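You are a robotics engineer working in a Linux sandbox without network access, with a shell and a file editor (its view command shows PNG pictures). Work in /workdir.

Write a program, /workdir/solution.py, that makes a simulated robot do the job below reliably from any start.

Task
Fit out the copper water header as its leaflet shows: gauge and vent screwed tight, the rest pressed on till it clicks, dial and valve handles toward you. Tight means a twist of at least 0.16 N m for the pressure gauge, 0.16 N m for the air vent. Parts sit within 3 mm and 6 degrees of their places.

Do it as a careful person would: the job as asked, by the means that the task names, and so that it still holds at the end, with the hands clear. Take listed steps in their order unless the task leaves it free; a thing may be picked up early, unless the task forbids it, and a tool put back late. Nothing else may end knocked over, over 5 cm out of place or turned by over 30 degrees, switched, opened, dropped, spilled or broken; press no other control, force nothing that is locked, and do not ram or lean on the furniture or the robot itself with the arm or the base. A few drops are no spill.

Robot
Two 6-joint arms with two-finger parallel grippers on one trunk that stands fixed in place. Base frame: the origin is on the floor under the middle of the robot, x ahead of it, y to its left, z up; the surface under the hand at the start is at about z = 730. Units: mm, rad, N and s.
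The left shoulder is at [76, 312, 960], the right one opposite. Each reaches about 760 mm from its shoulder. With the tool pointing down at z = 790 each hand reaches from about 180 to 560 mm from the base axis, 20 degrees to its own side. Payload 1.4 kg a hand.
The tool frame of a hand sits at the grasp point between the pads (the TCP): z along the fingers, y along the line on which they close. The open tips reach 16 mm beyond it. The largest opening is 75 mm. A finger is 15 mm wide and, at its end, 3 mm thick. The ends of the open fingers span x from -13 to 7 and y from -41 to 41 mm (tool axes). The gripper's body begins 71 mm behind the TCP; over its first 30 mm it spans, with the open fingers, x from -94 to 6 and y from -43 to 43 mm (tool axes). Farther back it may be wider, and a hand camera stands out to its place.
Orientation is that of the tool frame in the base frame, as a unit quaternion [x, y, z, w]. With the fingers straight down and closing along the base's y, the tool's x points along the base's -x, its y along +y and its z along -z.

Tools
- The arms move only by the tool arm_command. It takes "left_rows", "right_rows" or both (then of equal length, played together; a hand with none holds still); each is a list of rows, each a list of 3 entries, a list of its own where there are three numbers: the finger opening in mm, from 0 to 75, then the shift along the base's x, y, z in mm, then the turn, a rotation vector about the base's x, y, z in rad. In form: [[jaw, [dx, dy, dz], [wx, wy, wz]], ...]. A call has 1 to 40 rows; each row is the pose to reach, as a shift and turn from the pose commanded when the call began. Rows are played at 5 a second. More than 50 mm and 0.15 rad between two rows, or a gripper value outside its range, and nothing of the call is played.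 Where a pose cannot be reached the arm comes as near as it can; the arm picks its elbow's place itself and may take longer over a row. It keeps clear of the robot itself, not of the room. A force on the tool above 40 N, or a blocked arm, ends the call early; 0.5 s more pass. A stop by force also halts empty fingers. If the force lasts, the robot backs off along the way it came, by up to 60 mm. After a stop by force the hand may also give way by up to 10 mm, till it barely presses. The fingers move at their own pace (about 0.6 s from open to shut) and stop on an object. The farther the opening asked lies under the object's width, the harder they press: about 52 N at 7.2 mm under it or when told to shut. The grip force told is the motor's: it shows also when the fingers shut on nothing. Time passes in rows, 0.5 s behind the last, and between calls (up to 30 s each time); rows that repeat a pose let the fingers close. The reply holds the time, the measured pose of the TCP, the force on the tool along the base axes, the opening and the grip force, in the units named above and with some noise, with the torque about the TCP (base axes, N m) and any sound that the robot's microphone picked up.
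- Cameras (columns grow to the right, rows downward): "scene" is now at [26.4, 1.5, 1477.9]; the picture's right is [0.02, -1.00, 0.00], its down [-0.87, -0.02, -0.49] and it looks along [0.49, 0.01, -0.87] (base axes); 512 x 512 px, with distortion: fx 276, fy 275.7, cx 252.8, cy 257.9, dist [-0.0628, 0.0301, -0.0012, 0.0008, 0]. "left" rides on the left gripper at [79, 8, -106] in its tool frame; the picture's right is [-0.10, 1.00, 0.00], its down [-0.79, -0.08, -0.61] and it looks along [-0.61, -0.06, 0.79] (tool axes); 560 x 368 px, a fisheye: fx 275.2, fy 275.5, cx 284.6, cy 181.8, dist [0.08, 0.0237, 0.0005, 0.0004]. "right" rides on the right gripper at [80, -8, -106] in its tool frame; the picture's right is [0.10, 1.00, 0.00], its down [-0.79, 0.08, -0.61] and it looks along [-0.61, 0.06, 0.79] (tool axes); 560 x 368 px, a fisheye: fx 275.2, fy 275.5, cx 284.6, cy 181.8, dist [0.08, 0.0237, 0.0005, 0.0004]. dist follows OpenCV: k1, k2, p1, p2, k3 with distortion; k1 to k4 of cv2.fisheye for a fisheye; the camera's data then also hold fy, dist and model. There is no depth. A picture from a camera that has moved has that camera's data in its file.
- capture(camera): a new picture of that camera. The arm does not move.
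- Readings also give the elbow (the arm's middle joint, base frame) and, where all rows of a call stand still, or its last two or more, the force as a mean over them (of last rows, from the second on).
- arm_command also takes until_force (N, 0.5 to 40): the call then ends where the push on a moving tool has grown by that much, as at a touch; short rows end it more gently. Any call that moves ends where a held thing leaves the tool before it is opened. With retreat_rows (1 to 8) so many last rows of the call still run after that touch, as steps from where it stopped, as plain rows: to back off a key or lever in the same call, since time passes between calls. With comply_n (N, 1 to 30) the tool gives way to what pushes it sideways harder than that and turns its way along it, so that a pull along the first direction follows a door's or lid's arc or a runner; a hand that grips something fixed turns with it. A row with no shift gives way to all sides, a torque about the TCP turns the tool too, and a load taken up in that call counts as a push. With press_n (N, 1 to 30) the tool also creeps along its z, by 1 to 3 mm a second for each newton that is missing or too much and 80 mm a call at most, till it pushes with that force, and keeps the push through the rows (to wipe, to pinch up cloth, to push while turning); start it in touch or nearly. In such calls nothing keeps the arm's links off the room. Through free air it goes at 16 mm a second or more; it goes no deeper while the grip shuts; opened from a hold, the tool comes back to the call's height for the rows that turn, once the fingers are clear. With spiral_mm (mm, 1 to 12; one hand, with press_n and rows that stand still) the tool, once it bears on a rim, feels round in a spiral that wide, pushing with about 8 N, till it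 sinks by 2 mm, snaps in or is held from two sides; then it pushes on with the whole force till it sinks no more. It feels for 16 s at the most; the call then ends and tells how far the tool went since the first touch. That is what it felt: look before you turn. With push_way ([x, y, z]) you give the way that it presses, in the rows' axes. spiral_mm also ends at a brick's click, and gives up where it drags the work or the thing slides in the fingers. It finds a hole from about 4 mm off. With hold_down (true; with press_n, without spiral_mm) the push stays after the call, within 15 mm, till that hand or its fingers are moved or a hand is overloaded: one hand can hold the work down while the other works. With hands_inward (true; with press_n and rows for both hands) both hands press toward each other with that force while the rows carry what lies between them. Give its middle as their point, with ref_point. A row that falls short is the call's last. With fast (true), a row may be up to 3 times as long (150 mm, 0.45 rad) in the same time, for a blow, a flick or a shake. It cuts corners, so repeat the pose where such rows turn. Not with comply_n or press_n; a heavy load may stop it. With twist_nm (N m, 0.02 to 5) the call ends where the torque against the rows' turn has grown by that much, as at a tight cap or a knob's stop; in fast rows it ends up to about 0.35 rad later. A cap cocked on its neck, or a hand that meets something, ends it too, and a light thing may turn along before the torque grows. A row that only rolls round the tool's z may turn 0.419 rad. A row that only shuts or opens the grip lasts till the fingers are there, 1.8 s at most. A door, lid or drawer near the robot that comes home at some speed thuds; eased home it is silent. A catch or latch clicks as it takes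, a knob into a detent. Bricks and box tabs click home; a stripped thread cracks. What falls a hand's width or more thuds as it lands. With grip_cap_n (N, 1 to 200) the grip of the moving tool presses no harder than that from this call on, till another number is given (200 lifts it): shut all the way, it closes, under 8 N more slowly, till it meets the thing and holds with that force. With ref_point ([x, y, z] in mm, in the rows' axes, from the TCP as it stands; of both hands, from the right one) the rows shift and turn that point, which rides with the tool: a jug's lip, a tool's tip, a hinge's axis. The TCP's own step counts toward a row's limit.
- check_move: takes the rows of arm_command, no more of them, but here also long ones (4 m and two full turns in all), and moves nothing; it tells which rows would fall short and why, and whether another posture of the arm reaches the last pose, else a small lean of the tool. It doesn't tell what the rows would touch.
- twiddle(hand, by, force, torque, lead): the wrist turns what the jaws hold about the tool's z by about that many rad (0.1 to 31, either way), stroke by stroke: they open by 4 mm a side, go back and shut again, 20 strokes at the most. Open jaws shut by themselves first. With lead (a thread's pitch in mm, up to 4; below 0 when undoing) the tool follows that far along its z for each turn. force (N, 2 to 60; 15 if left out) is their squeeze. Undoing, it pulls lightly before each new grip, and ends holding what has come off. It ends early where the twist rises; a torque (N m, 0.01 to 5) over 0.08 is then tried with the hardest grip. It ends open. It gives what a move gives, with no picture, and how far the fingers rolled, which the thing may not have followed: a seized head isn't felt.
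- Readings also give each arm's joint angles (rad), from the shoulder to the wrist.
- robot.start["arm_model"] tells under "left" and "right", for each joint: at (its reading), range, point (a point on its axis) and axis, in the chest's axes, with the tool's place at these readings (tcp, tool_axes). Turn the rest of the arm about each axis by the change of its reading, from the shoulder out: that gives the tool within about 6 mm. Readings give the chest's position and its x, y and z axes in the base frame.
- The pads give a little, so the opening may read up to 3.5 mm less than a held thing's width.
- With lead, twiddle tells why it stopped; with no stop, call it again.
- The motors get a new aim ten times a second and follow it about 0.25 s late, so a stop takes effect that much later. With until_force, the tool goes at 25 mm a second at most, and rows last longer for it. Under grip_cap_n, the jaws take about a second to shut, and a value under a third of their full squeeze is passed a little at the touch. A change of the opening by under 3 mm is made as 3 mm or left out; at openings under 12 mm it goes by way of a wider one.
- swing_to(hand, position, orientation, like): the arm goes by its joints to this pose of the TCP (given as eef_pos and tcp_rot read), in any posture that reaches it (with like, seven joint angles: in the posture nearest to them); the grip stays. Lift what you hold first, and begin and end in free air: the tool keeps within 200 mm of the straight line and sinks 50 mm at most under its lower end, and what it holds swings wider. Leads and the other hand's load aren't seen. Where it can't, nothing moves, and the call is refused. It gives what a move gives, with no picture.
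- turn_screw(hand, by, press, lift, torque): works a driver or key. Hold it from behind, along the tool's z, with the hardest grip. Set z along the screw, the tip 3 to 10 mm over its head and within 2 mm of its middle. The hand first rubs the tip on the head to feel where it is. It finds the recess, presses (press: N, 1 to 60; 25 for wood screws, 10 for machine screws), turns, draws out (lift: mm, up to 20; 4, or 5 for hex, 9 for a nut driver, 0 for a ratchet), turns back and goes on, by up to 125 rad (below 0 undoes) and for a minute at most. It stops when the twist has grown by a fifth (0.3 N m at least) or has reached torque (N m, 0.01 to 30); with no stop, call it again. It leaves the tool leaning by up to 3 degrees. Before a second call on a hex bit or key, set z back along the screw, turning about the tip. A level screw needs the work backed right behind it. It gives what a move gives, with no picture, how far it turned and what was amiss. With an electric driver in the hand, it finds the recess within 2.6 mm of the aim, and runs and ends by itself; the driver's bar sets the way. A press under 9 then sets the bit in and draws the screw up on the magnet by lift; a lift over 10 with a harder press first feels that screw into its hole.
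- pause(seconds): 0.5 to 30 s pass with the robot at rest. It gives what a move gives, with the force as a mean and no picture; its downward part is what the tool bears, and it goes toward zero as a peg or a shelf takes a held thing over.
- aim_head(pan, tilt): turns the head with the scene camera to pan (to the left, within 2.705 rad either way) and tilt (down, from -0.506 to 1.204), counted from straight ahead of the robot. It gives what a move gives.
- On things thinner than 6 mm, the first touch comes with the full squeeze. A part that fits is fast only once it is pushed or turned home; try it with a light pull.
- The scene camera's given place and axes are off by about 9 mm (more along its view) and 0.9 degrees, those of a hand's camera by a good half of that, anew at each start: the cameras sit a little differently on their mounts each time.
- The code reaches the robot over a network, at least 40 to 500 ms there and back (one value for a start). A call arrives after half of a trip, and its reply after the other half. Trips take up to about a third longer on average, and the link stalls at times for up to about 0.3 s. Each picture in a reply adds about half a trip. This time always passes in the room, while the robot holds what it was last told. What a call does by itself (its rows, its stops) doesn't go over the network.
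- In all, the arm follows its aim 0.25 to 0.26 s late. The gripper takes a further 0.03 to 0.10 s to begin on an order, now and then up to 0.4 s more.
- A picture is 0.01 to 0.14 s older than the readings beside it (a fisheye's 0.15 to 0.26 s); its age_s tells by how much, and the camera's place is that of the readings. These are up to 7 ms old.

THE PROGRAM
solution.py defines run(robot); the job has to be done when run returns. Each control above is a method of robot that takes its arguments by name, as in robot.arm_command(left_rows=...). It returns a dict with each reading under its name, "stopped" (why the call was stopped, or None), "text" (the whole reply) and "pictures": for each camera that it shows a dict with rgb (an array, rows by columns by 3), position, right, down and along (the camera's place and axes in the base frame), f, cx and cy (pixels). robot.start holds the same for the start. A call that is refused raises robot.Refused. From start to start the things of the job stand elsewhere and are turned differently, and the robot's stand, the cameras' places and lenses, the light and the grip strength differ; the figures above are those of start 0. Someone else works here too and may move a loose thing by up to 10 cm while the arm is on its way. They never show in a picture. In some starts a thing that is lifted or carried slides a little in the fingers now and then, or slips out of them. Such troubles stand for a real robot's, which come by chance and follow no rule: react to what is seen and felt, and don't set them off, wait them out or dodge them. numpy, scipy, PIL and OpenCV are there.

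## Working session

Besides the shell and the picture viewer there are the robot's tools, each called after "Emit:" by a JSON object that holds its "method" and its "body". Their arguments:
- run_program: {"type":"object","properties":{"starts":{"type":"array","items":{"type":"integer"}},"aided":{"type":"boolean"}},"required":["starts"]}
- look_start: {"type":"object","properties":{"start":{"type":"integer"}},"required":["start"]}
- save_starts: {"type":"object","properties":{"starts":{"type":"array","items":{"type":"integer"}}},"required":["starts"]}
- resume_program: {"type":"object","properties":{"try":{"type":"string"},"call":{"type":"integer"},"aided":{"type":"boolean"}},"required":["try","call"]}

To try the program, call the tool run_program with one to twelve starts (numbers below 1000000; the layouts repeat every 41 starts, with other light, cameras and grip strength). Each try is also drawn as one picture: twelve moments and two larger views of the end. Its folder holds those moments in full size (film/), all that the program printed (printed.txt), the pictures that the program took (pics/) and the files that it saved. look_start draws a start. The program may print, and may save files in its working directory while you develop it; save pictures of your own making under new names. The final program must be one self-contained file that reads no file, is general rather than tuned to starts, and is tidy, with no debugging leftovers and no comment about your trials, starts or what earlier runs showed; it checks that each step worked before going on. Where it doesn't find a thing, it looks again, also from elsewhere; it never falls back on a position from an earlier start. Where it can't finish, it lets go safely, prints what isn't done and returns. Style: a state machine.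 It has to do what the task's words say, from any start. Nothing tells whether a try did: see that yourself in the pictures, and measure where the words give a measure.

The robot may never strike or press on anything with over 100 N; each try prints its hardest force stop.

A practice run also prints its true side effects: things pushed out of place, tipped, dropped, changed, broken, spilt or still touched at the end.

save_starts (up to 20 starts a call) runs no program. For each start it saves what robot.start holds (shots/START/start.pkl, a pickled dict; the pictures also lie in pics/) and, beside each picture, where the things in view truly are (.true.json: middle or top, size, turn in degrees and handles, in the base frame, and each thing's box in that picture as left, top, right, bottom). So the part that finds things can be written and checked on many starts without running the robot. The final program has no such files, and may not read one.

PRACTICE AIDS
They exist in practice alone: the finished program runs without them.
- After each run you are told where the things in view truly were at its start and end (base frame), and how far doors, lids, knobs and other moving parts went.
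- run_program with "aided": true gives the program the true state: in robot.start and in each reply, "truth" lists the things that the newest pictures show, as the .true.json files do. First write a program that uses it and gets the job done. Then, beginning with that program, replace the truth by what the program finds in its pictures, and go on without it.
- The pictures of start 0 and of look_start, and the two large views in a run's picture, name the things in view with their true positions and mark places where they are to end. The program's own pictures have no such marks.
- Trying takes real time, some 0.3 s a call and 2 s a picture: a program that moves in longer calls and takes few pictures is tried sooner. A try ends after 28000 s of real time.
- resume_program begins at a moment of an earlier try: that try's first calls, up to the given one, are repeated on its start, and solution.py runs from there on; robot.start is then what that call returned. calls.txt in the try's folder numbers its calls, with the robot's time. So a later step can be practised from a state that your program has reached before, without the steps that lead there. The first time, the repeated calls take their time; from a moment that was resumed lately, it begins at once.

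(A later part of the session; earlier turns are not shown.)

```bash
cd /workdir; cat src/c_things.py src/d_camera.py src/e_classifier.py
```

```text
# --------------------------------------------------------------------------
# The kit.  A part's frame sits at its lower end, z along it, x toward its handle or dial.
# The header's frame sits on the bench under its middle, y toward the gauge's end.
# --------------------------------------------------------------------------

BENCH_Z = 730.0
STUB_TOP, SOCKET_TOP = 81.0, 65.0


def collet(material):
    return [Cone(0, 1, 12.9, 12.9, material, ends=((8.2, BORE), None)), Cone(1, 5.5, 13, 13, BLACK)]


def threaded_foot():
    return [Cone(0, 11, 5.6, 5.6, BRASS), hexagon(11, 23, 18, BRASS)]


def valve_shape(colour):
    return Shape(collet(colour) + [
        Cone(5.5, 22, 12.9, 12.9, colour), Cone(22, 42, 12.6, 12.6, BRASS),
        Cone(42, 64, 12.9, 12.9, colour, ends=(None, (8.2, BORE))),
        Cone(12, 18.5, 3, 3, BRASS, pose([0, 0, 32], frame_along(EX, EZ))),
        rounded_box((18, 23), (-4, 4), (16, 48), 1.3, colour)])


def pipe_shape(colour):
    return Shape([Cone(0, 90, 7.7, 7.7, colour, ends=((5.7, BORE), (5.7, BORE)))])


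def cap_shape():
    return Shape(collet(BRASS) + [Cone(5.5, 26.8, 12.9, 12.9, BRASS), Cone(26.8, 30, 12.9, 10, BRASS)])


def vent_shape():
    return Shape(threaded_foot() + [Cone(23, 26, 13, 15.8, BRASS), Cone(26, 60, 15.8, 15.8, BRASS),
                                    Cone(60, 63, 15.8, 13, BRASS), Cone(63, 72, 4.6, 4.6, RED)])


def gauge_shape():
    case = pose([0, 0, 51], frame_along(EX, EZ))
    return Shape(threaded_foot() + [
        Cone(23, 29, 5, 5, BRASS), Cone(-11, -9.5, 22.3, 23.8, BLACK, case), Cone(-9.5, 9.5, 23.8, 23.8, BLACK, case),
        Cone(9.5, 11, 23.8, 22.5, BLACK, case, (None, (21.9, DIAL)))])


def header_shape():
    solids = [Cone(-213, 213, 14.1, 14.1, COPPER, pose([0, 0, 33.1], frame_along(EY)))]
    for y in range(-125, 126, 50):
        at = pose([0, y, 0])
        solids += [Cone(38, 53, 10.4, 10.4, COPPER, at), Cone(53, 55, 10.4, 8.4, COPPER, at),
                   Cone(55, STUB_TOP - 1, 7.7, 7.7, COPPER, at), Cone(STUB_TOP - 1, STUB_TOP, 7.7, 6.7, COPPER, at)]
    for side in (1, -1):
        solids += [Cone(38, SOCKET_TOP, 11.9, 11.9, BRASS, pose([0, 190 * side, 0]), (None, (6.5, BORE))),
                   rounded_box((-20, 20), (158 * side - 7.2, 158 * side + 7.2), (12, 49.7), 1.5, BLACK)]
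    return Shape(solids)


HEADER = header_shape()
TIMBER = Shape([box((-30, 30), (-225, 225), (0, 14), WOOD), box((-125, 84), (265, 305), (0, 28), WOOD),
                box((-125, 84), (-305, -265), (0, 28), WOOD)])
LEAFLET = Shape([Block([[x + d, y, z] for x, z in ((0, 3), (143, 263)) for y in (-210, 210) for d in (0, 1)], PAPER)])
OTHER_KIT = Shape([box((-118, -92), (392, 418), (0, 15), OTHER), box((-48, -22), (392, 418), (0, 15), OTHER),
                   box((50, 100), (386, 409), (0, 31), OTHER), box((-165, 140), (460, 820), (0, 62), OTHER),
                   Block([[x, y, z] for x, z in ((195, 0), (338, 265), (390, 0)) for y in (370, 795)], OTHER)])
BENCH_LOW, BENCH_HIGH = np.array([-222.0, -350.0]), np.array([480.0, 868.0])
PLATE = Shape([box((-100, 156), (-436, 436), (790, 860), ROBOT)])
# --------------------------------------------------------------------------
# Cameras
# --------------------------------------------------------------------------

class Lens:
    """Maps between pixels and directions in the camera's frame (x right, y down, z ahead)."""

    def __init__(self, picture):
        self.focal = np.array([picture["f"], picture["fy"]], np.float32)
        self.middle = np.array([picture["cx"], picture["cy"]], np.float32)
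        self.dist, self.fisheye = [float(k) for k in picture["dist"]], picture["model"] == "fisheye"
        self.size = np.array(picture["rgb"].shape[1::-1])

    def _bend(self, x, y):
        k, r2 = self.dist, x * x + y * y
        if self.fisheye:
            gain = 1 + r2 * (k[0] + r2 * (k[1] + r2 * (k[2] + r2 * k[3])))
            return np.stack([x * gain, y * gain], -1)
        gain = 1 + r2 * (k[0] + r2 * (k[1] + r2 * k[4]))
        return np.stack([x * gain + 2 * k[2] * x * y + k[3] * (r2 + 2 * x * x),
                         y * gain + 2 * k[3] * x * y + k[2] * (r2 + 2 * y * y)], -1)

    def pixels(self, points):
        x, y, z = points[..., 0], points[..., 1], points[..., 2]
        if self.fisheye:
            r = np.hypot(x, y) + 1e-9
            scale = np.arctan2(r, z) / r
        else:
            scale = 1 / np.maximum(z, 0.3 * np.hypot(x, y) + 1e-6)
        return self._bend(x * scale, y * scale) * self.focal + self.middle

    def rays(self, pixels):
        goal = (np.asarray(pixels, float) - self.middle) / self.focal
        p = goal.copy()
        for _ in range(8):
            p += 0.85 * (goal - self._bend(p[..., 0], p[..., 1]))
        if self.fisheye:
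            a = np.linalg.norm(p, axis=-1, keepdims=True) + 1e-9
            return np.concatenate([p * np.sin(a) / a, np.cos(a)], -1)
        return unit(np.concatenate([p, np.ones_like(p[..., :1])], -1))

    def inside(self, pixels, margin=0):
        return ((pixels >= margin) & (pixels <= self.size - 1 - margin)).all(-1)


def stated_pose(picture):
    axes = np.array([picture["right"], picture["down"], picture["along"]], float).T
    return pose(picture["position"], Rotation.from_matrix(axes).as_matrix())
# --------------------------------------------------------------------------
# A small U-Net tells each pixel's material.  Its weights stand at the end of this file.
# --------------------------------------------------------------------------

# Each layer's window (2 halves the picture), its inputs and its outputs.
LAYERS = [(3, 3, 12), (2, 12, 24), (3, 24, 24), (2, 24, 32), (3, 32, 32), (2, 32, 32), (3, 32, 32), (3, 32, 32),
          (3, 32, 24), (3, 24, 12), (3, 12, 16), (1, 16, MATERIALS)]


@lru_cache(None)
def network():
    data, layers = zlib.decompress(base64.b85decode("".join(WEIGHTS.split()))), []
    for window, inputs, outputs in LAYERS:
        scale, bias = np.frombuffer(data, np.float32, 2 * outputs).reshape(2, outputs)
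        steps = np.frombuffer(data, np.int8, window * window * inputs * outputs, 8 * outputs)
        layers.append((steps.reshape(window, window, inputs, outputs) * scale, bias))
        data = data[8 * outputs + len(steps):]
    return layers


def features(rgb):
    r, g, b = np.moveaxis(np.log(rgb.astype(np.float32) + 10), -1, 0)
    return np.stack([(r + g + b) / 2 - 7, 3 * (r - g) - 0.5, 2 * (g - b) - 0.5], -1)


def material_shares(rgb):
    """For each pixel, the share (0 to 255) that each material has in it."""
    layers = iter(network())

    def layer(x, floor=0.0):
        weights, bias = next(layers)
        n, (h, w) = len(weights), x.shape[:2]
        x, stride = np.pad(x, ((n // 3,), (n // 3,), (0,))), 2 if n == 2 else 1
        taps = (x[i:i + h:stride, j:j + w:stride] @ weights[i, j] for i in range(n) for j in range(n))
        return np.maximum(sum(taps) + bias, floor)

    def doubled(x):
        return x.repeat(2, 0).repeat(2, 1)

    h, w = rgb.shape[:2]
    full = layer(features(np.pad(rgb, ((8, 8 + -h % 8), (8, 8 + -w % 8), (0, 0)), "edge")))
    half = layer(layer(full))
    quarter = layer(layer(half))
    x = layer(layer(layer(quarter)))
    for skipped in (quarter, half, full):
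        x = layer(doubled(x) + skipped)
    x = layer(x, -np.inf)[8:8 + h, 8:8 + w]
    x = np.exp(x - x.max(-1, keepdims=True))
    return (255 * x / x.sum(-1, keepdims=True) + 0.5).astype(np.uint8)
```

```bash
cd /workdir; cat src/f_fitting.py src/h_grasps.py
```

```text
# --------------------------------------------------------------------------
# Fitting shapes to pictures
# --------------------------------------------------------------------------

def lookup(maps, pixels, channels):
    """Bilinear values, from 0 to 1, of 8-bit maps (rows, columns, channels) at pixels."""
    h, w = maps.shape[:2]
    u, v = np.clip(pixels[..., 0], 0, w - 1.001), np.clip(pixels[..., 1], 0, h - 1.001)
    i, j = v.astype(int), u.astype(int)
    a, b = v - i, u - j
    return ((1 - a) * ((1 - b) * maps[i, j, channels] + b * maps[i, j + 1, channels])
            + a * ((1 - b) * maps[i + 1, j, channels] + b * maps[i + 1, j + 1, channels])) / 255


class View:
    """A picture: each pixel's share of each material, and the pose of the camera that took it.

    Riders are things that move with the camera, posed in its frame; it turns about its pivot when refined."""

    ACROSS = np.array([-2.5, -1.5, -0.4, 0.4, 1.5, 2.5])

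    def __init__(self, picture, T, spread=None, pivot=(0, 0, 0)):
        self.lens, self.shares = Lens(picture), material_shares(picture["rgb"])
        self.pose, self.spread, self.pivot, self.riders = T, spread, pivot, []
        self.expect(None)

    @property
    def eye(self):
        return self.pose[:3, 3]

    @property
    def centre(self):
        return apply(self.pose, self.pivot)

    def pixels(self, points):
        return self.lens.pixels((points - self.eye) @ self.pose[:3, :3])

    def rays(self, pixels):
        return self.lens.rays(pixels) @ self.pose[:3, :3].T

    def on_level(self, pixels, z):
        rays = self.rays(pixels)
        return self.eye + rays * ((z - self.eye[2]) / np.minimum(rays[..., 2:], -1e-3))

    def cast(self, scene, rays):
        return cast(list(scene) + [Thing(r.shape, self.pose @ r.pose) for r in self.riders], self.eye, rays)

    def expect(self, scene):
        """From now on, what this scene (or nothing) hides or explains gets no vote."""
        self._votes, self._bar = {}, (255 - self.shares[..., ROBOT]) // 5 * 2
        self._depth = np.full(self._bar.shape, 1e4, np.float16)
        if scene is not None:
            depth, material = (a.repeat(2, 0).repeat(2, 1) for a in self.render(scene, 2)[1:3])
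            (h, w), kit = self._bar.shape, np.where(material > ROBOT, material, ROBOT)[..., None]
            known = np.take_along_axis(self.shares, kit[:h, :w], 2)[..., 0] * (material[:h, :w] > ROBOT)
            self._bar, self._depth = np.maximum(self._bar, known), np.minimum(depth[:h, :w] + 8, self._depth)

    def votes(self, points, materials, blur):
        """How much the picture speaks for (+) or against (-) these materials at points in the camera's frame."""
        far = np.sqrt(np.einsum("...i,...i->...", points, points))
        blur = int(np.clip(np.rint(2 * np.log2(blur * self.lens.focal[0] / far.ravel()[::7].mean())), -2, 7))
        if blur not in self._votes:
            votes = cv2.GaussianBlur(self.shares.astype(np.int16) - self._bar[..., None], (0, 0), 2 ** (blur / 2))
            self._votes[blur] = (votes >> 1).astype(np.int8)
        pixels = self.lens.pixels(points)
        u, v = (np.clip(pixels[..., i] + 0.5, 0, self.lens.size[i] - 1).astype(int) for i in (0, 1))
        seen = (np.abs(u - pixels[..., 0]) + np.abs(v - pixels[..., 1]) < 1.5) & (far < self._depth[v, u])
        return self._votes[blur][v, u, materials] * (seen / np.float32(127)), seen, far

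    def match(self, shape, poses, step, blur):
        """For many poses of a shape, the votes summed over the area (mm2) that it would show."""
        points, normals, materials = shape.surface(step)
        sums = []
        for T in np.array_split(inv(self.pose) @ poses, len(poses) * len(points) // 60000 + 1):
            R = np.swapaxes(T[:, :3, :3], 1, 2).astype(np.float32)
            p, n = points.astype(np.float32) @ R + T[:, None, :3, 3].astype(np.float32), normals.astype(np.float32) @ R
            votes, _, far = self.votes(p, materials, blur)
            sums.append((votes * np.maximum(-np.einsum("ijk,ijk->ij", p, n), 0) / far).sum(1))
        return np.concatenate(sums) * step ** 2

    def render(self, scene, stride=1, window=None):
        """Pixels, and the depth, material and index of what the scene shows there."""
        low, high = window if window is not None else ((0, 0), self.lens.size)
        pixels = np.stack(np.meshgrid(np.arange(low[0], high[0], stride), np.arange(low[1], high[1], stride)), -1)
        seen = self.cast(scene, self.rays(pixels.reshape(-1, 2)))
        return (pixels, *(a.reshape(pixels.shape[:2]) for a in seen))

    def agreement(self, scene, thing):
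        """The share of a thing's visible pixels that show its material, and the area (mm2) that they cover."""
        px = self.pixels(apply(thing.pose, thing.shape.surface(6)[0]))
        low, high = np.maximum(px.min(0) - 4, 0).astype(int), np.minimum(px.max(0) + 5, self.lens.size).astype(int)
        if (high <= low).any():
            return 0.0, 0.0
        stride = 1 + int((high - low).max() / 100)
        pixels, depth, material, index = self.render(scene, stride, (low, high))
        own = index == scene.index(thing)
        shares = self.shares[pixels[own][:, 1], pixels[own][:, 0]] / 255
        free = 1 - shares[:, ROBOT]
        area = (free * (depth[own] * stride / self.lens.focal[0]) ** 2).sum()
        return shares[np.arange(len(shares)), material[own]].sum() / (free.sum() + 1e-6), area

    def contour(self, scene, things):
        """Where the things' materials should change: points, owners, pixels, normals and the materials across."""
        points, tangents, owners = [], [], []
        for i, thing in enumerate(things):
            eye = apply(inv(thing.pose), self.eye)
            pixel = np.linalg.norm(thing.shape.centres - eye, axis=1).mean() / self.lens.focal[0]
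            p, t = thing.shape.outline(eye, (2 + thing.shape.radius / 150) * pixel)
            points.append(apply(thing.pose, p))
            tangents.append(t @ thing.pose[:3, :3].T)
            owners.append(np.full(len(p), i))
        points, tangents, owners = map(np.concatenate, (points, tangents, owners))
        k = np.flatnonzero(self.lens.inside(self.pixels(points), 4))
        k = k[self.cast(scene, unit(points[k] - self.eye))[0] > np.linalg.norm(points[k] - self.eye, axis=1) - 1.5]
        pixels = self.pixels(points[k])
        normals = unit(self.pixels(points[k] + 0.2 * tangents[k]) - pixels)[:, ::-1] * [1, -1]
        across = pixels[:, None] + normals[:, None] * self.ACROSS[:, None]
        labels = self.cast(scene, self.rays(across.reshape(-1, 2)))[1].reshape(len(k), len(self.ACROSS))
        keep = labels[:, 2] != labels[:, 3]
        return points[k[keep]], owners[k[keep]], pixels[keep], normals[keep], labels[keep]

    def edges(self, pixels, normals, labels, reach):
        """How far along their normals the picture has the contour points' edges, and how surely."""
        steps = np.arange(-reach - 2.5, reach + 3)
        line = pixels[:, None] + normals[:, None] * steps[:, None]
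        own = np.where(labels[:, 2] >= 0, labels[:, 2], labels[:, 3])
        free = 1 - lookup(self.shares, line, ROBOT) * (own != ROBOT)[:, None]

        def share(label):
            value = lookup(self.shares, line, np.where(label >= 0, label, own)[:, None])
            return np.where(label[:, None] >= 0, value, np.clip(free - value, 0, 1))

        profile = [share(labels[:, k]) for k in range(6)]
        shifts = np.arange(-reach, reach + 1)
        both = [sum(profile[k][:, k:k + len(shifts)] for k in half) / 3 for half in ((0, 1, 2), (3, 4, 5))]
        score = both[0] * both[1] * self.lens.inside(line[:, 2:2 + len(shifts)], 2)
        best = np.argmax(score * np.exp(-0.5 * (shifts / (1.2 * reach)) ** 2), 1)
        rows = np.arange(len(pixels))
        near = rows[:, None], best[:, None] + np.arange(1, 5)
        before, after = profile[2][near], profile[3][near]
        thick = (labels[:, 1] == labels[:, 2]) & (labels[:, 3] == labels[:, 4])
        ramp = before / (before + after + 1e-6)
        offset = shifts[best] + np.where(thick, ramp.sum(1) - 2, ramp[:, 1:3].sum(1) - 1)
        return offset, np.clip(2 * score[rows, best] - 0.5, 0, 1) * np.where(thick, 1, 0.4)


def support(view, scene, thing):
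    """The share of a thing's visible contour that lies on an edge of the picture, and that contour's length."""
    _, _, pixels, normals, labels = view.contour(scene, [thing])
    offset, sure = view.edges(pixels, normals, labels, 2)
    clear = (labels[:, 1] == labels[:, 2]) & (labels[:, 3] == labels[:, 4]) & (labels != ROBOT).all(1)
    clear &= lookup(view.shares, pixels, ROBOT) < 0.2
    return (np.minimum(2 * sure, 1) * (np.abs(offset) < 1.5))[clear].sum() / (clear.sum() + 1), clear.sum()


def refine(views, scene, free, reaches=(5, 3, 2, 2), expected=None):
    """Moves the free things and views till the contours lie on the pictures' edges; gives their new spreads.

    Each is drawn toward its expected pose (the present one, if left out) as its spread says."""
    expected = expected or [f.pose for f in free]
    prior = block_diag(*(np.linalg.inv(f.spread) for f in free))
    for reach in reaches:
        rows, offsets, weights = [], [], []
        for view in views:
            things = [t for t in scene if t in free or (view in free and t.spread is not None)]
            points, owners, pixels, normals, labels = view.contour(scene, things)
            offset, sure = view.edges(pixels, normals, labels, reach)
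            slope = np.stack([((view.pixels(points + 0.1 * e) - pixels) * normals).sum(1) / 0.1 for e in np.eye(3)], 1)
            J = np.zeros((len(points), len(free), 6))
            for i, f in enumerate(free):
                if f is view or f in things:
                    sign = -1 if f is view else (owners == things.index(f))[:, None]
                    J[:, i] = sign * np.hstack([slope, np.cross(points - f.centre, slope)])
            rows.append(J.reshape(len(points), len(prior)))
            offsets.append(offset)
            weights.append(sure)
        J, r, w = map(np.concatenate, (rows, offsets, weights))
        off = np.concatenate([difference(f.pose, T, apply(T @ inv(f.pose), f.centre)) for f, T in zip(free, expected)])
        step = np.zeros(len(prior))
        for scale in (reach, reach / 2, max(reach / 4, 0.7), max(reach / 6, 0.5)):
            weighted = J.T * (0.5 * w / (1 + ((r - J @ step) / scale) ** 2) ** 2)
            information = weighted @ J + prior
            step = np.linalg.solve(information, weighted @ r - prior @ off)
        for f, move in zip(free, step.reshape(-1, 6)):
            f.pose = nudge(move[:3], move[3:], f.centre) @ f.pose
    spread = np.linalg.inv(information)
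    return [spread[i:i + 6, i:i + 6] for i in range(0, len(prior), 6)]


def search(score, T, centre, spread, count=160, rounds=5, pull=0.0):
    """Cross-entropy search round the pose T: the pose with the best score(poses, round), and that score."""
    rng, root = np.random.default_rng(0), np.linalg.cholesky(spread)
    best = mean = np.zeros(6)
    shape = np.eye(6)
    for k in range(rounds):
        tries = np.vstack([best, mean, mean + rng.normal(size=(count, 6)) @ shape.T])
        moves = tries @ root.T
        poses = nudge(moves[:, :3], moves[:, 3:], centre) @ T
        values = score(poses, k) - pull * (tries ** 2).sum(1)
        elite = tries[np.argsort(-values)[:max(8, count // 10)]]
        best, mean = elite[0], elite.mean(0)
        shape = np.linalg.cholesky(0.7 * np.cov(elite.T) + 0.3 * shape @ shape.T)
    return poses[values.argmax()], values.max()
# --------------------------------------------------------------------------
# Grasps, and the hand-overs by way of the bench that bring a part to its place.
# --------------------------------------------------------------------------

def circle(count):
    return np.arange(count) * 2 * np.pi / count


def lying(height, roll=0.0):
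    """A part on its side, with its axis along x at this height."""
    return pose([0, 0, height]) @ spin(EY, np.pi / 2) @ spin(EZ, roll)


class Kind:
    """A kind of part: its shape, how it rests, and the tool's poses in its frame that hold it.

    A hold is (frame, azimuths, width, pad): the pad's point (x, z) goes to the frame's origin, and the
    fingers close across the frame's z.  Plain holds serve for all; makeshifts only fetch a part."""

    def __init__(self, name, shape, length, rests, holds, makeshifts, round_=False):
        self.name, self.shape, self.length = name, shape, length
        self.twins = spin(EZ, circle(32 if round_ else 1))
        self.middle = np.array([0, 0, length / 2])
        self.rests = np.array([pose(-apply(T, self.middle) * [1, 1, 0]) @ T for T in rests])
        points, found = shape.surface(1.5)[0].astype(np.float32), []
        for plain, group in ((True, holds), (False, makeshifts)):
            for frame, azimuths, width, (x, z) in group:
                for G in frame @ tool_axes(*grid(azimuths, circle(48 if plain else 96))) @ pose([-x, 0, -z]):
                    contact = self._contact(apply(inv(G).astype(np.float32), points), width)
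                    if contact > (10 if plain else 6):
                        found.append((G, width, plain, 4 / contact + (0 if plain else 1 + max(z - 9, 0) / 2)))
        self.grasps, self.widths, self.plain, self.flaws = map(np.array, zip(*found))
        self.leans = angle_between(self.grasps[:, :3, 2], -EZ)
        self.sights = angle_between(apply(self.grasps, CAMERA) - self.middle, EZ)

    @staticmethod
    def _contact(points, width):
        """The length along which the pads bear on the part, or 0 if anything else is in their way."""
        x, y, z = points[:, 0], np.abs(points[:, 1]), points[:, 2]
        inset = np.minimum(np.minimum(FINGER_TIP - z, FINGER_FRONT - x), x - np.interp(z, FINGER_Z, FINGER_BACK))
        bearing = points[(inset > 0) & (y > width / 2 - 1.5) & (z > -12)]
        if len(bearing) < 6 or z.min() < -54 or (y[inset > -2] > width / 2 + 0.5).any():
            return 0.0
        return np.hypot(np.ptp(bearing[:, 0]), np.ptp(bearing[:, 2]))

    def load(self, grasp):
        """Balls in the tool's frame that cover the part."""
        points = apply(inv(grasp), self.shape.surface(8)[0])
        return np.column_stack([points, np.full(len(points), 0.5)])


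@lru_cache(None)
def kind_of(name):
    def at(height, axis=EZ):
        return pose([0, 0, height], frame_along(axis, EZ if axis is EX else EX))

    deep, tip, shallow, edge = (-2.0, -2.0), (1.7, 8.5), (1.7, 10.5), (1.7, 12.0)
    upright, one = np.eye(4), [0.0]
    if name == "valve":
        ends = pose([0, 0, 32]) @ spin(EX, np.pi / 2)
        return Kind(name, valve_shape(RED), 64, [upright, lying(13, 67.5 * DEG), lying(13, -67.5 * DEG)],
                    [(at(5), circle(16), 26, tip), (at(58.5), circle(16), 26, tip), (at(55), circle(16), 26, deep)],
                    [(at(z), circle(32), 26, pad) for z in (4, 60) for pad in (shallow, edge)]
                    + [(ends, one, 64, pad) for pad in (tip, (1.7, 14.0), (1.7, 18.0))])
    if name == "cap":
        return Kind(name, cap_shape(), 30, [upright, lying(13)], [(at(z), one, 26, tip) for z in (15, 19)],
                    [(at(z), one, 26, pad) for z in (15, 24) for pad in (tip, edge)], True)
    if name == "pipe":
        return Kind(name, pipe_shape(RED), 90, [lying(7.7)],
                    [(at(z), one, 15.5, pad) for z in (60, 76) for pad in (shallow, deep)],
                    [(at(z), one, 15.5, edge) for z in (15, 45, 75)], True)
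    if name == "vent":
        return Kind(name, vent_shape(), 72, [lying(16)], [(at(46), one, 31.8, pad) for pad in ((1.7, 6.0), deep)],
                    [(at(z), one, 31.8, pad) for z in (33, 54) for pad in (tip, shallow)]
                    + [(at(z), one, 20.5, pad) for z in (10, 14) for pad in (tip, shallow)], True)
    case, faces = pose([0, 0, 51], frame_along(EX, EZ)), [np.pi / 2, -np.pi / 2]
    return Kind(name, gauge_shape(), 75, [lying(11), lying(11, np.pi)],
                [(at(51), [0, np.pi], 47.8, pad) for pad in (shallow, (0.0, 5.0))] + [(at(57), faces, 22, (0.0, 2.0))],
                [(case, circle(32), 47.8, pad) for pad in (shallow, (1.7, 15.0), (1.7, 19.0))]
                + [(at(51), faces, 22, (1.7, z)) for z in (10, 25)]
                + [(at(z), circle(16), 20.5, pad) for z in (11, 16) for pad in (tip, shallow)])


def jaw_for(width, snug=False):
    """The opening with which the fingers pass over a part."""
    return min(width + (7 if snug else 13), OPEN)


def tool_costs(arm, room, T, width, lift, snug):
    """What it costs to stand at the tool poses T and to rise from them by lift; inf where it can't be done."""
    costs = np.full(len(T), np.inf)
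    lowest = apply(T, [[85, 0, -116], [-78, 0, -80]])[..., 2].min(-1)
    k = np.flatnonzero((T[:, 2, 2] < 0.2) & (np.abs(T[:, 2, 1]) < 0.6) & (lowest > BENCH_Z + 23))
    (q, ok), (high, ok_high) = arm.solve(T[k]), arm.solve(raised(T[k], lift))
    ok = np.minimum(ok, ok_high)
    good = (ok > 0.025) & (np.abs(q - high).max(-1) < 1)
    k, q, ok = k[good], q[good], ok[good]
    for some in np.array_split(np.arange(len(k)), len(k) // 1500 + 1) if len(k) else ():
        gap = room.clearance(arm, q[some], jaw_for(width, snug))
        costs[k[some]] = np.where(gap > 0.5, 4 / (np.abs(gap) + 0.5) + 0.05 / ok[some], np.inf)
    return costs + 4 * np.abs(T[:, 2, 1]) + 2 * snug


def hold_costs(arm, room, kind, poses, grasps, lift=30, twins=None, snug=False):
    """For the part at each pose and each of the given grasps: the cost, and the tool's pose."""
    twins = kind.twins if twins is None else twins
    T = (poses[:, None] @ twins)[:, :, None] @ kind.grasps[grasps]
    costs = np.full(T.shape[:3], np.inf)
    for width in set(kind.widths[grasps]):
        k = kind.widths[grasps] == width
        found = tool_costs(arm, room, T[:, :, k].reshape(-1, 4, 4), width, lift, snug)
        costs[:, :, k] = found.reshape(costs[:, :, k].shape)
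    best = costs.argmin(1)
    return costs.min(1) + kind.flaws[grasps], np.take_along_axis(T, best[:, None, :, None, None], 1)[:, 0]


def plan_move(arms, room, kind, picks, finals, rests):
    """The first of the carries that lead from one of the picks to one of the finals, or None.

    picks and finals hold each arm's cost of each grasp, rests the poses at which the part may be put down.
    The answer is the cost, the arm, the grasp, and the rest to go to (None for the part's place)."""
    table = {side: np.full((len(rests), len(kind.grasps)), np.nan) for side in arms}

    def costs(side, rows, columns):
        rows, columns = np.flatnonzero(rows), np.flatnonzero(columns)
        unknown = np.isnan(table[side][np.ix_(rows, columns)])
        rows, columns = rows[unknown.any(1)], columns[unknown.any(0)]
        for some in np.array_split(rows, len(rows) // 24 + 1) if len(rows) else ():
            table[side][np.ix_(some, columns)] = hold_costs(arms[side], room, kind, rests[some], columns)[0]
        return np.nan_to_num(table[side], nan=np.inf, posinf=np.inf)

    plans = [((picks[s] + finals[s]).min(), s, (picks[s] + finals[s]).argmin(), None) for s in arms]
    everywhere, ahead = np.ones(len(rests), bool), finals
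    for depth in (1, 2):
        if not len(rests) or min(p[0] for p in plans) < 2 + 3 * depth:
            break
        if depth == 2:
            ahead = {s: (costs(s, np.isfinite(left), kind.plain) + left[:, None]).min(0) for s in arms}
        left = 1.5 + np.min([(costs(s, everywhere, np.isfinite(ahead[s])) + ahead[s]).min(1) for s in arms], 0)
        for s in arms:
            total = costs(s, np.isfinite(left), np.isfinite(picks[s])) + picks[s] + left[:, None]
            rest, grasp = np.unravel_index(total.argmin(), total.shape)
            plans.append((total.min(), s, grasp, rests[rest]))
    best = min(plans, key=lambda p: p[0])
    return best if np.isfinite(best[0]) else None
```

```bash
cd /workdir; cat src/g_kinematics.py src/i_hands.py
```

```text
# --------------------------------------------------------------------------
# The arms: kinematics, their bulk, and paths that keep it clear of the room.
# --------------------------------------------------------------------------

SIGN = {"left": 1, "right": -1}
JOINT_LOW = np.array([-2.583, -1.536, 0.035, -1.536, 0.035, -2.059])
JOINT_HIGH = np.array([3.019, 2.059, 3.054, 1.536, 3.107, 2.059])
UPPER_ARM, FOREARM, FOREARM_KINK = 264.0, np.hypot(245, 60), np.arctan2(60, 245)
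WRIST_LINK, HAND_LENGTH, HAND_OFFSET = 74.0, 166.3, 44.0
OPEN = 75.0
CAMERA = np.array([79.0, 0, -106])


def shoulder(side):
    return np.array([60.0, 300.0 * SIGN[side], 960.0])


def links(side, q, stand=np.eye(4)):
    """Frames of the six links and of the tool; q may hold many postures."""
    s, q = SIGN[side], np.asarray(q, float)
    base = stand @ pose(shoulder(side)) @ spin(EZ, -s * q[..., 0])
    upper = base @ pose([20, 0, 0]) @ spin(EY, q[..., 1])
    fore = upper @ pose([0, 0, UPPER_ARM]) @ spin(EY, q[..., 2] - np.pi / 2)
    wrist = fore @ pose([245, 0, 60]) @ spin(EY, q[..., 3])
    swivel = wrist @ pose([WRIST_LINK, 0, 0]) @ spin(EZ, s * (q[..., 4] - np.pi / 2))
    roll = swivel @ spin(EX, -s * q[..., 5])
    tool = roll @ pose([HAND_LENGTH, 0, -HAND_OFFSET], np.array([-EZ, EY, EX]).T)
    return base, upper, fore, wrist, swivel, roll, tool


def forward(side, q):
    return links(side, q)[-1]


def inverse(side, T, offsets=0):
    """Postures for tool poses, and the room (rad) that each leaves to the nearest limit."""
    s = SIGN[side]
    x, y, z = T[..., :3, 0], T[..., :3, 1], T[..., :3, 2]
    w = T[..., :3, 3] - HAND_LENGTH * z - HAND_OFFSET * x - shoulder(side)
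    azimuth = heading(w)
    cos, sin = np.cos(azimuth), np.sin(azimuth)
    pitch = np.arctan2(-z[..., 2], z[..., 0] * cos + z[..., 1] * sin)
    pitch = np.where(pitch < -2, pitch + 2 * np.pi, pitch)
    swivel = np.arcsin(np.clip(z[..., 1] * cos - z[..., 0] * sin, -1, 1))
    out = np.hypot(w[..., 0], w[..., 1]) - 20 - WRIST_LINK * np.cos(pitch)
    up = w[..., 2] + WRIST_LINK * np.sin(pitch)
    span = np.hypot(out, up)
    bend = np.arccos(np.clip((span ** 2 - UPPER_ARM ** 2 - FOREARM ** 2) / (2 * UPPER_ARM * FOREARM), -1, 1))
    lean = np.arctan2(out, up) - np.arctan2(FOREARM * np.sin(bend), UPPER_ARM + FOREARM * np.cos(bend))
    top = np.stack([np.sin(pitch) * cos, np.sin(pitch) * sin, np.cos(pitch)], -1)
    roll = np.arctan2((top * y).sum(-1), -(top * x).sum(-1))
    elbow = bend + FOREARM_KINK
    q = np.stack([-s * azimuth, lean, elbow, pitch - lean - elbow + np.pi / 2, np.pi / 2 + s * swivel, -s * roll], -1)
    q = q - offsets
    room = np.minimum(q - JOINT_LOW, JOINT_HIGH - q).min(-1)
    room = np.minimum(room, (UPPER_ARM + FOREARM - span) / 150)
    return q, np.minimum(room, 1.25 - np.abs(swivel))


def tool_axes(azimuth, tilt, roll=0.0):
    """The fingers lean by tilt from straight down toward azimuth; with no roll the camera is underneath."""
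    down = pose(R=np.diag([-1.0, 1, -1]))
    return spin(EZ, azimuth) @ spin(EY, -np.asarray(tilt)) @ down @ spin(EZ, roll)


class Arm:
    """An arm's true geometry, learnt from its camera: a Kalman filter over what the readings leave out.

    The errors are the shoulder's shift and turn, lasting joint offsets, and the joints' play."""

    LASTING = np.concatenate([[12, 12, 3], np.array([0.4, 0.6, 1.2, 0.5, 1.0, 1.2, 1.5, 1.3, 3.0]) * DEG])
    PLAY = np.array([0.16, 0.12, 0.2, 0.25, 0.2, 0.2]) * DEG

    def __init__(self, side):
        self.side = side
        self.error, self.spread = np.zeros(18), np.diag(np.concatenate([self.LASTING, self.PLAY]) ** 2)

    def _base(self, error):
        return nudge(error[:3], error[3:6], shoulder(self.side))

    def frames(self, q, error=None):
        error = self.error if error is None else error
        return links(self.side, q + error[6:12] + error[12:], self._base(error))

    def tool(self, q):
        return self.frames(q)[-1]

    def solve(self, T):
        """The joint readings at which the tool truly has these poses, and their room to the limits."""
        return inverse(self.side, inv(self._base(self.error)) @ T, self.error[6:12] + self.error[12:])

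    def moved(self, way):
        """The play is partly forgotten when the joints have gone so far."""
        keep = np.concatenate([np.ones(12), np.full(6, 0.8 * np.exp(-way / 0.4))])
        self.error = self.error * keep
        self.spread = self.spread * np.outer(keep, keep)
        self.spread[12:, 12:] += np.diag(self.PLAY ** 2 * (1 - keep[12:] ** 2))

    def slope(self, q):
        """How the tool shifts and turns with each error."""
        T = self.tool(q)
        return np.stack([difference(self.frames(q, self.error + 1e-4 * e)[-1], T, T[:3, 3]) / 1e-4
                         for e in np.eye(18)], 1)

    def doubt(self, q):
        J = self.slope(q)
        return J @ self.spread @ J.T

    def learn(self, q, seen, spread):
        """Take in that the tool is at seen, with this spread; no picture is trusted beyond its own flaws."""
        J, T = self.slope(q), self.tool(q)
        doubt = J @ self.spread @ J.T
        news = np.linalg.inv(spread) - np.linalg.inv(doubt)
        news = news @ np.linalg.inv(np.eye(6) + spread_of(0.5, 0.2 * DEG) @ news)
        gain = self.spread @ J.T @ np.linalg.inv(doubt)
        self.error = self.error + gain @ difference(seen, T, T[:3, 3])
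        self.spread = self.spread - gain @ (doubt - np.linalg.inv(np.linalg.inv(doubt) + news)) @ gain.T


# A finger, level by level along the tool's z: its thickness, and how far back it reaches along x.
FINGER_Z = np.array([-59.2, -47.2, -39.2, -31.2, -21.2, -12.2, 2.8, 8.8, 12.8, 14.8])
FINGER_THICK = np.array([24.2, 22.7, 19.1, 15.8, 11.5, 7.7, 4.8, 3.7, 3.0, 2.4])
FINGER_BACK = np.array([-62.0, -51.6, -43.5, -35.8, -30.5, -24.6, -14.9, -9.5, -5.9, -3.9])
FINGER_FRONT, FINGER_TIP = 7.3, 15.5


@lru_cache(8)
def finger_shape(opening):
    """Both fingers, in the tool's frame."""
    levels = [[[FINGER_FRONT, 0, z], [FINGER_FRONT, thick, z], [back, 0, z], [back, thick / 2, z]]
              for z, thick, back in zip(FINGER_Z, FINGER_THICK, FINGER_BACK)]
    return Shape([Block((np.array(a + b) + [0, opening / 2, 0]) * [1, s, 1], ROBOT)
                  for a, b in zip(levels, levels[1:]) for s in (1, -1)])


@lru_cache(32)
def hand_balls(opening):
    """Balls (x, y, z in the tool's frame, and radius) that cover the hand."""
    balls = []
    for z, r in ((14, 1.4), (9, 1.9), (3, 2.4), (-5, 3), (-14, 4), (-25, 4), (-37, 5), (-52, 7)):
        back, thick = (np.interp(z, FINGER_Z, a) for a in (FINGER_BACK, FINGER_THICK))
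        for share in np.linspace(0, 1, 2 + int((-back) / 18)):
            x, outer = back + r + share * (FINGER_FRONT - back - 2 * r), max(thick * (1 + share) / 2 - r, r)
            balls += [[x, s * (opening / 2 + outer), z, r] for s in (1, -1)]
    balls += [[x, s * (opening / 2 + 12), -64, 13] for x in (-84, -64, -44, -24, -5) for s in (1, -1)]
    balls += [[x, y, -80, 20] for x in (-78, -56, -34, -12) for y in (-26, 0, 26)]
    balls += [[-44, 0, z, 34] for z in (-110, -140, -175)]
    balls += [[x, 0, -124, 12] for x in (0, 20, 40, 60)] + [[85, y, -116, 20] for y in (-8, 8)]
    return np.array(balls, float)


LINK_BALLS = {1: np.array([[0, 0, z, 52] for z in (130, 200, 264)], float),
              2: np.array([[x, 0, 55, 48] for x in (0, 60, 120, 180, 245)], float),
              3: np.array([[35, 0, 0, 42], [66, 0, 50, 46], [66, 0, 72, 46]], float)}


def body_gap(side, q, opening):
    """How far the hand stays outside the zone that the robot keeps free round its plate, arm bases and upper arm."""
    frames, balls = links(side, q), hand_balls(round(opening))
    balls = balls[(balls[:, 3] > 10) | (np.arange(len(balls)) % 4 < 2)]
    p, r = apply(frames[-1], balls[:, :3]), balls[:, 3] - 10 * (balls[:, 0] > 10)
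    plate = np.hypot(np.maximum(np.maximum(p[..., 0] - 178, np.abs(p[..., 1]) - 450), 0),
                     np.maximum(np.abs(p[..., 2] - 828) - 38, 0))
    bases = np.hypot(np.maximum(np.hypot(p[..., 0] - 60, np.abs(p[..., 1]) - 300) - 75, 0),
                     np.maximum(p[..., 2] - 1000, 0) * (p[..., 1] * SIGN[side] > 0))
    p = apply(inv(frames[1]), p)
    upper = np.linalg.norm(p - EZ * np.clip(p[..., 2:], 0, UPPER_ARM), axis=-1) - 60
    return (np.minimum(np.minimum(plate, bases), upper) - r).min(-1)


class Room:
    """What an arm has to keep clear of: the bench, the robot itself and some things."""

    REACH = 30.0

    def __init__(self, things, bench=None):
        self.solids, self.bench = [], bench
        for thing in things:
            for solid in thing.shape.solids:
                points = solid.corners if isinstance(solid, Block) else solid.outline(EX * 1e4, 6)[0]
                points = apply(thing.pose, points)
                self.solids.append((solid, inv(thing.pose).astype(np.float32), points.min(0), points.max(0)))

    def gaps(self, centres, radii):
        """The free space between balls and the things, up to REACH."""
        points = centres.reshape(-1, 3).astype(np.float32)
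        r = np.broadcast_to(radii, centres.shape[:-1]).ravel().astype(np.float32)
        gap = np.full(len(r), self.REACH, np.float32)
        x, y, z = np.ascontiguousarray(points.T)
        bottom, wide = z - r - self.REACH, r + self.REACH
        for solid, back, low, high in self.solids:
            near = np.flatnonzero(bottom < high[2])
            for c, lo, hi in ((y, low[1], high[1]), (x, low[0], high[0])):
                near = near[np.abs(c[near] - np.float32((lo + hi) / 2)) < np.float32((hi - lo) / 2) + wide[near]]
            if len(near):
                gap[near] = np.minimum(gap[near], solid.distance(apply(back, points[near])) - r[near])
        return gap.reshape(centres.shape[:-1])

    def clearance(self, arm, q, opening, load=np.empty((0, 4))):
        """The least gap between the room and the arm in postures q; load: balls that the hand carries.

        Bulky parts are known less well and count as nearer; the fingertips may come close to the bench."""
        frames = arm.frames(q)
        balls = [(frames[-1], np.vstack([hand_balls(round(opening)), load]))]
        balls += [(frames[i], b) for i, b in LINK_BALLS.items()]
        centres = np.concatenate([apply(T, b[:, :3]) for T, b in balls], -2)
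        radii = np.concatenate([b[:, 3] for _, b in balls])
        above = centres[..., 2] - BENCH_Z - radii
        above = above + 4 * ((radii < 2.5) & (above > 1.5))
        gap = (np.minimum(self.gaps(centres, radii), above) - np.where(radii > 10, 3, 0)).min(-1)
        if len(load) and self.bench is not None:
            gap = np.minimum(gap, self.inset(frames[-1][..., :3, 3]) + 15)
        body = body_gap(arm.side, q, opening)
        return np.minimum(gap, body + np.clip(3 * body, 0, 10))

    def inset(self, points):
        """How far inside the bench's edges the points lie."""
        p = apply(inv(self.bench), points)[..., :2]
        return np.minimum(p - BENCH_LOW, BENCH_HIGH - p).min(-1)


def between(side, q0, q1, spacing):
    """Postures from q0 (left out) to q1 such that the hand goes about spacing mm from one to the next."""
    T = forward(side, np.linspace(q0, q1, 9))
    way = np.linalg.norm(np.diff(T[:, :3, 3], axis=0), axis=1).max()
    swing = np.linalg.norm(rotvec_of(inv(T[:-1]) @ T[1:]), axis=1).max()
    return np.linspace(q0, q1, 2 + int(8 * max(way, 310 * swing) / spacing))[1:]


def plan_path(arm, room, q0, q1, opening, load=np.empty((0, 4)), margin=18.0):
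    """Postures to pass from q0 to q1, or None.  Near its ends the path may be as tight as they are."""
    ends = np.array([q0, q1])
    tight, places = room.clearance(arm, ends, opening, load), arm.tool(ends)

    def free(a, b):
        qs = between(arm.side, a, b, 18)
        T = arm.tool(qs)[:, None]
        away = np.linalg.norm(T[..., :3, 3] - places[:, :3, 3], axis=-1)
        away = away + 60 * np.linalg.norm(rotvec_of(inv(places) @ T), axis=-1)
        need = np.minimum((tight - 2 + 0.15 * away).min(1), margin)
        return (room.clearance(arm, qs, opening, load) >= need).all()

    if free(q0, q1):
        return [q1]
    rng = np.random.default_rng(1)
    lifted = [arm.solve(raised(places, up) @ pose([0, 0, -back]))
              for up, back in ((50, 0), (0, 60), (60, 50), (120, 0), (100, 100), (0, 140), (180, 60))]
    near = np.vstack([q[ok > 0.02] for q, ok in lifted])
    share = rng.random((500, 1))
    wide = q0 * share + q1 * (1 - share) + rng.normal(size=(500, 6)) * [0.25, 0.35, 0.35, 0.35, 0.25, 0.3]
    wide[:, 1] -= 0.25
    back, ok = arm.solve(arm.tool(wide))
    vias = np.vstack([near, wide[(ok > 0.04) & (np.abs(back - wide).max(1) < 0.01)]])
    vias = vias[room.clearance(arm, vias, opening, load) > margin]
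    weight = np.array([2.0, 2.0, 1.6, 1.0, 0.8, 0.6])

    def length(a, b):
        return np.linalg.norm((a - b) * weight, axis=-1)

    starts, goals = [], []
    for via in vias[np.argsort(length(vias, q0) + length(vias, q1))][:90]:
        leaves, arrives = free(q0, via), free(via, q1)
        if leaves and arrives:
            return [via, q1]
        pairs = [(via, b) for b in goals[:4]] if leaves else [(a, via) for a in starts[:4]] if arrives else []
        for a, b in pairs:
            if free(a, b):
                return [a, b, q1]
        starts += [via] * bool(leaves)
        goals += [via] * bool(arrives)
    return None
# --------------------------------------------------------------------------
# A hand: its moves, its grip and its camera.
# --------------------------------------------------------------------------

PARKED = np.array([-1.65, -0.1, 1.75, 1.3, np.pi / 2, 0.0])
NO_LOAD = np.empty((0, 4))


class Trouble(Exception):
    """A step didn't work out; the text tells how."""


class Hand:
    """Poses here are true ones, as far as the arm's geometry is known, unless they are called readings."""

    def __init__(self, robot, side):
        self.robot, self.side, self.arm = robot, side, Arm(side)
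        self.sounds, self.part, self.grasp = [], None, None
        self.q = None
        self.read(robot.start)
        self.aim, self.jaw = self.reading, min(self.width, OPEN)
        mount = inv(self.reading) @ stated_pose(robot.start["pictures"][side])
        self.fingers = Thing(finger_shape(self.width), inv(mount), spread_of(4.5, 0.4 * DEG))

    def read(self, reply):
        side, before = self.side, self.q
        axes = forward(side, np.delete(reply[side + "_joint angles"], 2))[:3, :3]
        self.reading = pose(reply[side + "_eef_pos"], axes)
        self.q = inverse(side, self.reading)[0]
        self.width = reply[side + "_grip_width"]
        self.force, self.moment = np.array(reply[side + "_force"]), np.array(reply[side + "_moment"])
        self.sounds += [str(reply["heard"])] if reply.get("heard") else []
        if before is not None:
            self.arm.moved(np.abs(self.q - before).max())

    @property
    def tool(self):
        return self.arm.tool(self.q)

    @property
    def mount(self):
        return inv(self.fingers.pose)

    @property
    def load(self):
        return self.part.kind.load(self.grasp) if self.part else NO_LOAD

    def play(self, readings, **options):
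        """Sends the tool through these pose readings; tells whether it got to the last one without a stop."""
        while len(readings):
            moves = difference(readings[:40], self.aim, self.aim[:3, 3])
            count = max(1, int(np.cumprod(np.linalg.norm(moves[:, 3:], axis=1) < 2.6).sum()))
            rows = [[float(self.jaw), m[:3].tolist(), m[3:].tolist()] for m in moves[:count]]
            reply = self.robot.arm_command(**{self.side + "_rows": rows}, **options)
            self.read(reply)
            if reply["stopped"] or any("out of reach" in key for key in reply):
                self.aim = self.reading
                return False
            self.aim, readings = readings[count - 1], readings[count:]
        return True

    def follow(self, poses, rest=1, **options):
        """Runs through true poses and stays at the last for some rows; the aim keeps its lead over the friction."""
        q, room = self.arm.solve(poses)
        if room.min() < -0.01:
            raise Trouble("a pose is out of the %s arm's reach" % self.side)
        readings = forward(self.side, np.vstack([q] + [q[-1]] * rest))
        lead = difference(self.aim, self.reading, self.reading[:3, 3])
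        readings[:, :3, 3] += np.clip(lead[:3], -4, 4)
        readings[:, :3, :3] = turn(np.clip(lead[3:], -0.02, 0.02)) @ readings[:, :3, :3]
        return self.play(readings, **options)

    def glide(self, goal, step=20.0, rest=1, **options):
        """Goes straight to a pose, so many mm a row."""
        start = self.tool
        move = difference(goal, start, start[:3, 3])
        count = 1 + int(max(np.linalg.norm(move[:3]), 300 * np.linalg.norm(move[3:])) / step)
        moves = np.outer(np.arange(1, count + 1) / count, move)
        return self.follow(nudge(moves[:, :3], moves[:, 3:], start[:3, 3]) @ start, rest, **options)

    def settle(self, goal, tolerance=0.5):
        """Pulls the aim past the joints' friction till the readings put the tool at the goal."""
        for _ in range(4):
            move = difference(goal, self.tool, self.tool[:3, 3])
            lead = np.linalg.norm(self.aim[:3, 3] + move[:3] - self.reading[:3, 3])
            if np.linalg.norm(move[:3]) < tolerance or lead > 7:
                break
            self.play(np.array([nudge(move[:3], move[3:], self.aim[:3, 3]) @ self.aim] * 2))

    def travel(self, room, q, jaw=None):
        """Goes to a posture by a free way, and sets the opening on it."""
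        jaw = self.jaw if jaw is None else jaw
        opening = self.width if self.part else max(jaw, self.jaw)
        for margin in (18, 9, 4):
            corners = plan_path(self.arm, room, self.q, q, opening, self.load, margin)
            if corners:
                break
        else:
            raise Trouble("no free way was found for the %s arm" % self.side)
        legs = [between(self.side, a, b, 36) for a, b in zip([self.q] + corners, corners)]
        self.jaw = jaw
        if not self.play(forward(self.side, np.vstack(legs + [q] * 2))):
            raise Trouble("the %s arm was stopped on its way" % self.side)

    def grip(self, jaw):
        self.jaw = jaw
        self.play(np.array([self.aim] * 2))

    def view(self):
        """A new picture at the pose that the readings give it; the fingers and their load are fitted first."""
        view = View(self.robot.capture(camera=self.side)["pictures"][self.side], np.eye(4))
        fingers = self.fingers
        fingers.shape = finger_shape(round(self.width, 1))
        riders = [fingers]
        if self.part:
            riders.append(self.fit_load(view))
        elif self.width > 55 and fingers.spread[0, 0] > 0.02:
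            reaches = (24, 16, 10, 6, 3, 2, 2) if fingers.spread[0, 0] > 4 else (3, 2)
            fingers.spread = refine([view], riders, riders, reaches)[0] + spread_of(0.1, 0.03 * DEG)
        view.pose, view.spread = self.tool @ self.mount, self.arm.doubt(self.q)
        view.riders, view.pivot = riders, fingers.pose[:3, 3]
        return view

    def fit_load(self, view):
        """Finds how the held part sits in the fingers; it may have slid along the pads or swung between them."""
        shape, fingers = self.part.shape, self.fingers
        expected = fingers.pose @ inv(self.grasp)
        load = Thing(shape, expected)
        slide, lever = spread_of([.6, 0.3, .6], np.array([.7, .7, .7]) * DEG, fingers.pose), np.eye(6)
        lever[:3, 3:] = np.cross(load.centre - fingers.pose[:3, 3], np.eye(3))
        load.spread = lever @ slide @ lever.T
        refine([view], [fingers, load], [load], (4, 3, 2, 2), [expected])
        self.sure = support(view, [fingers, load], load)[0]
        self.grasp = inv(load.pose) @ fingers.pose
        return load
```

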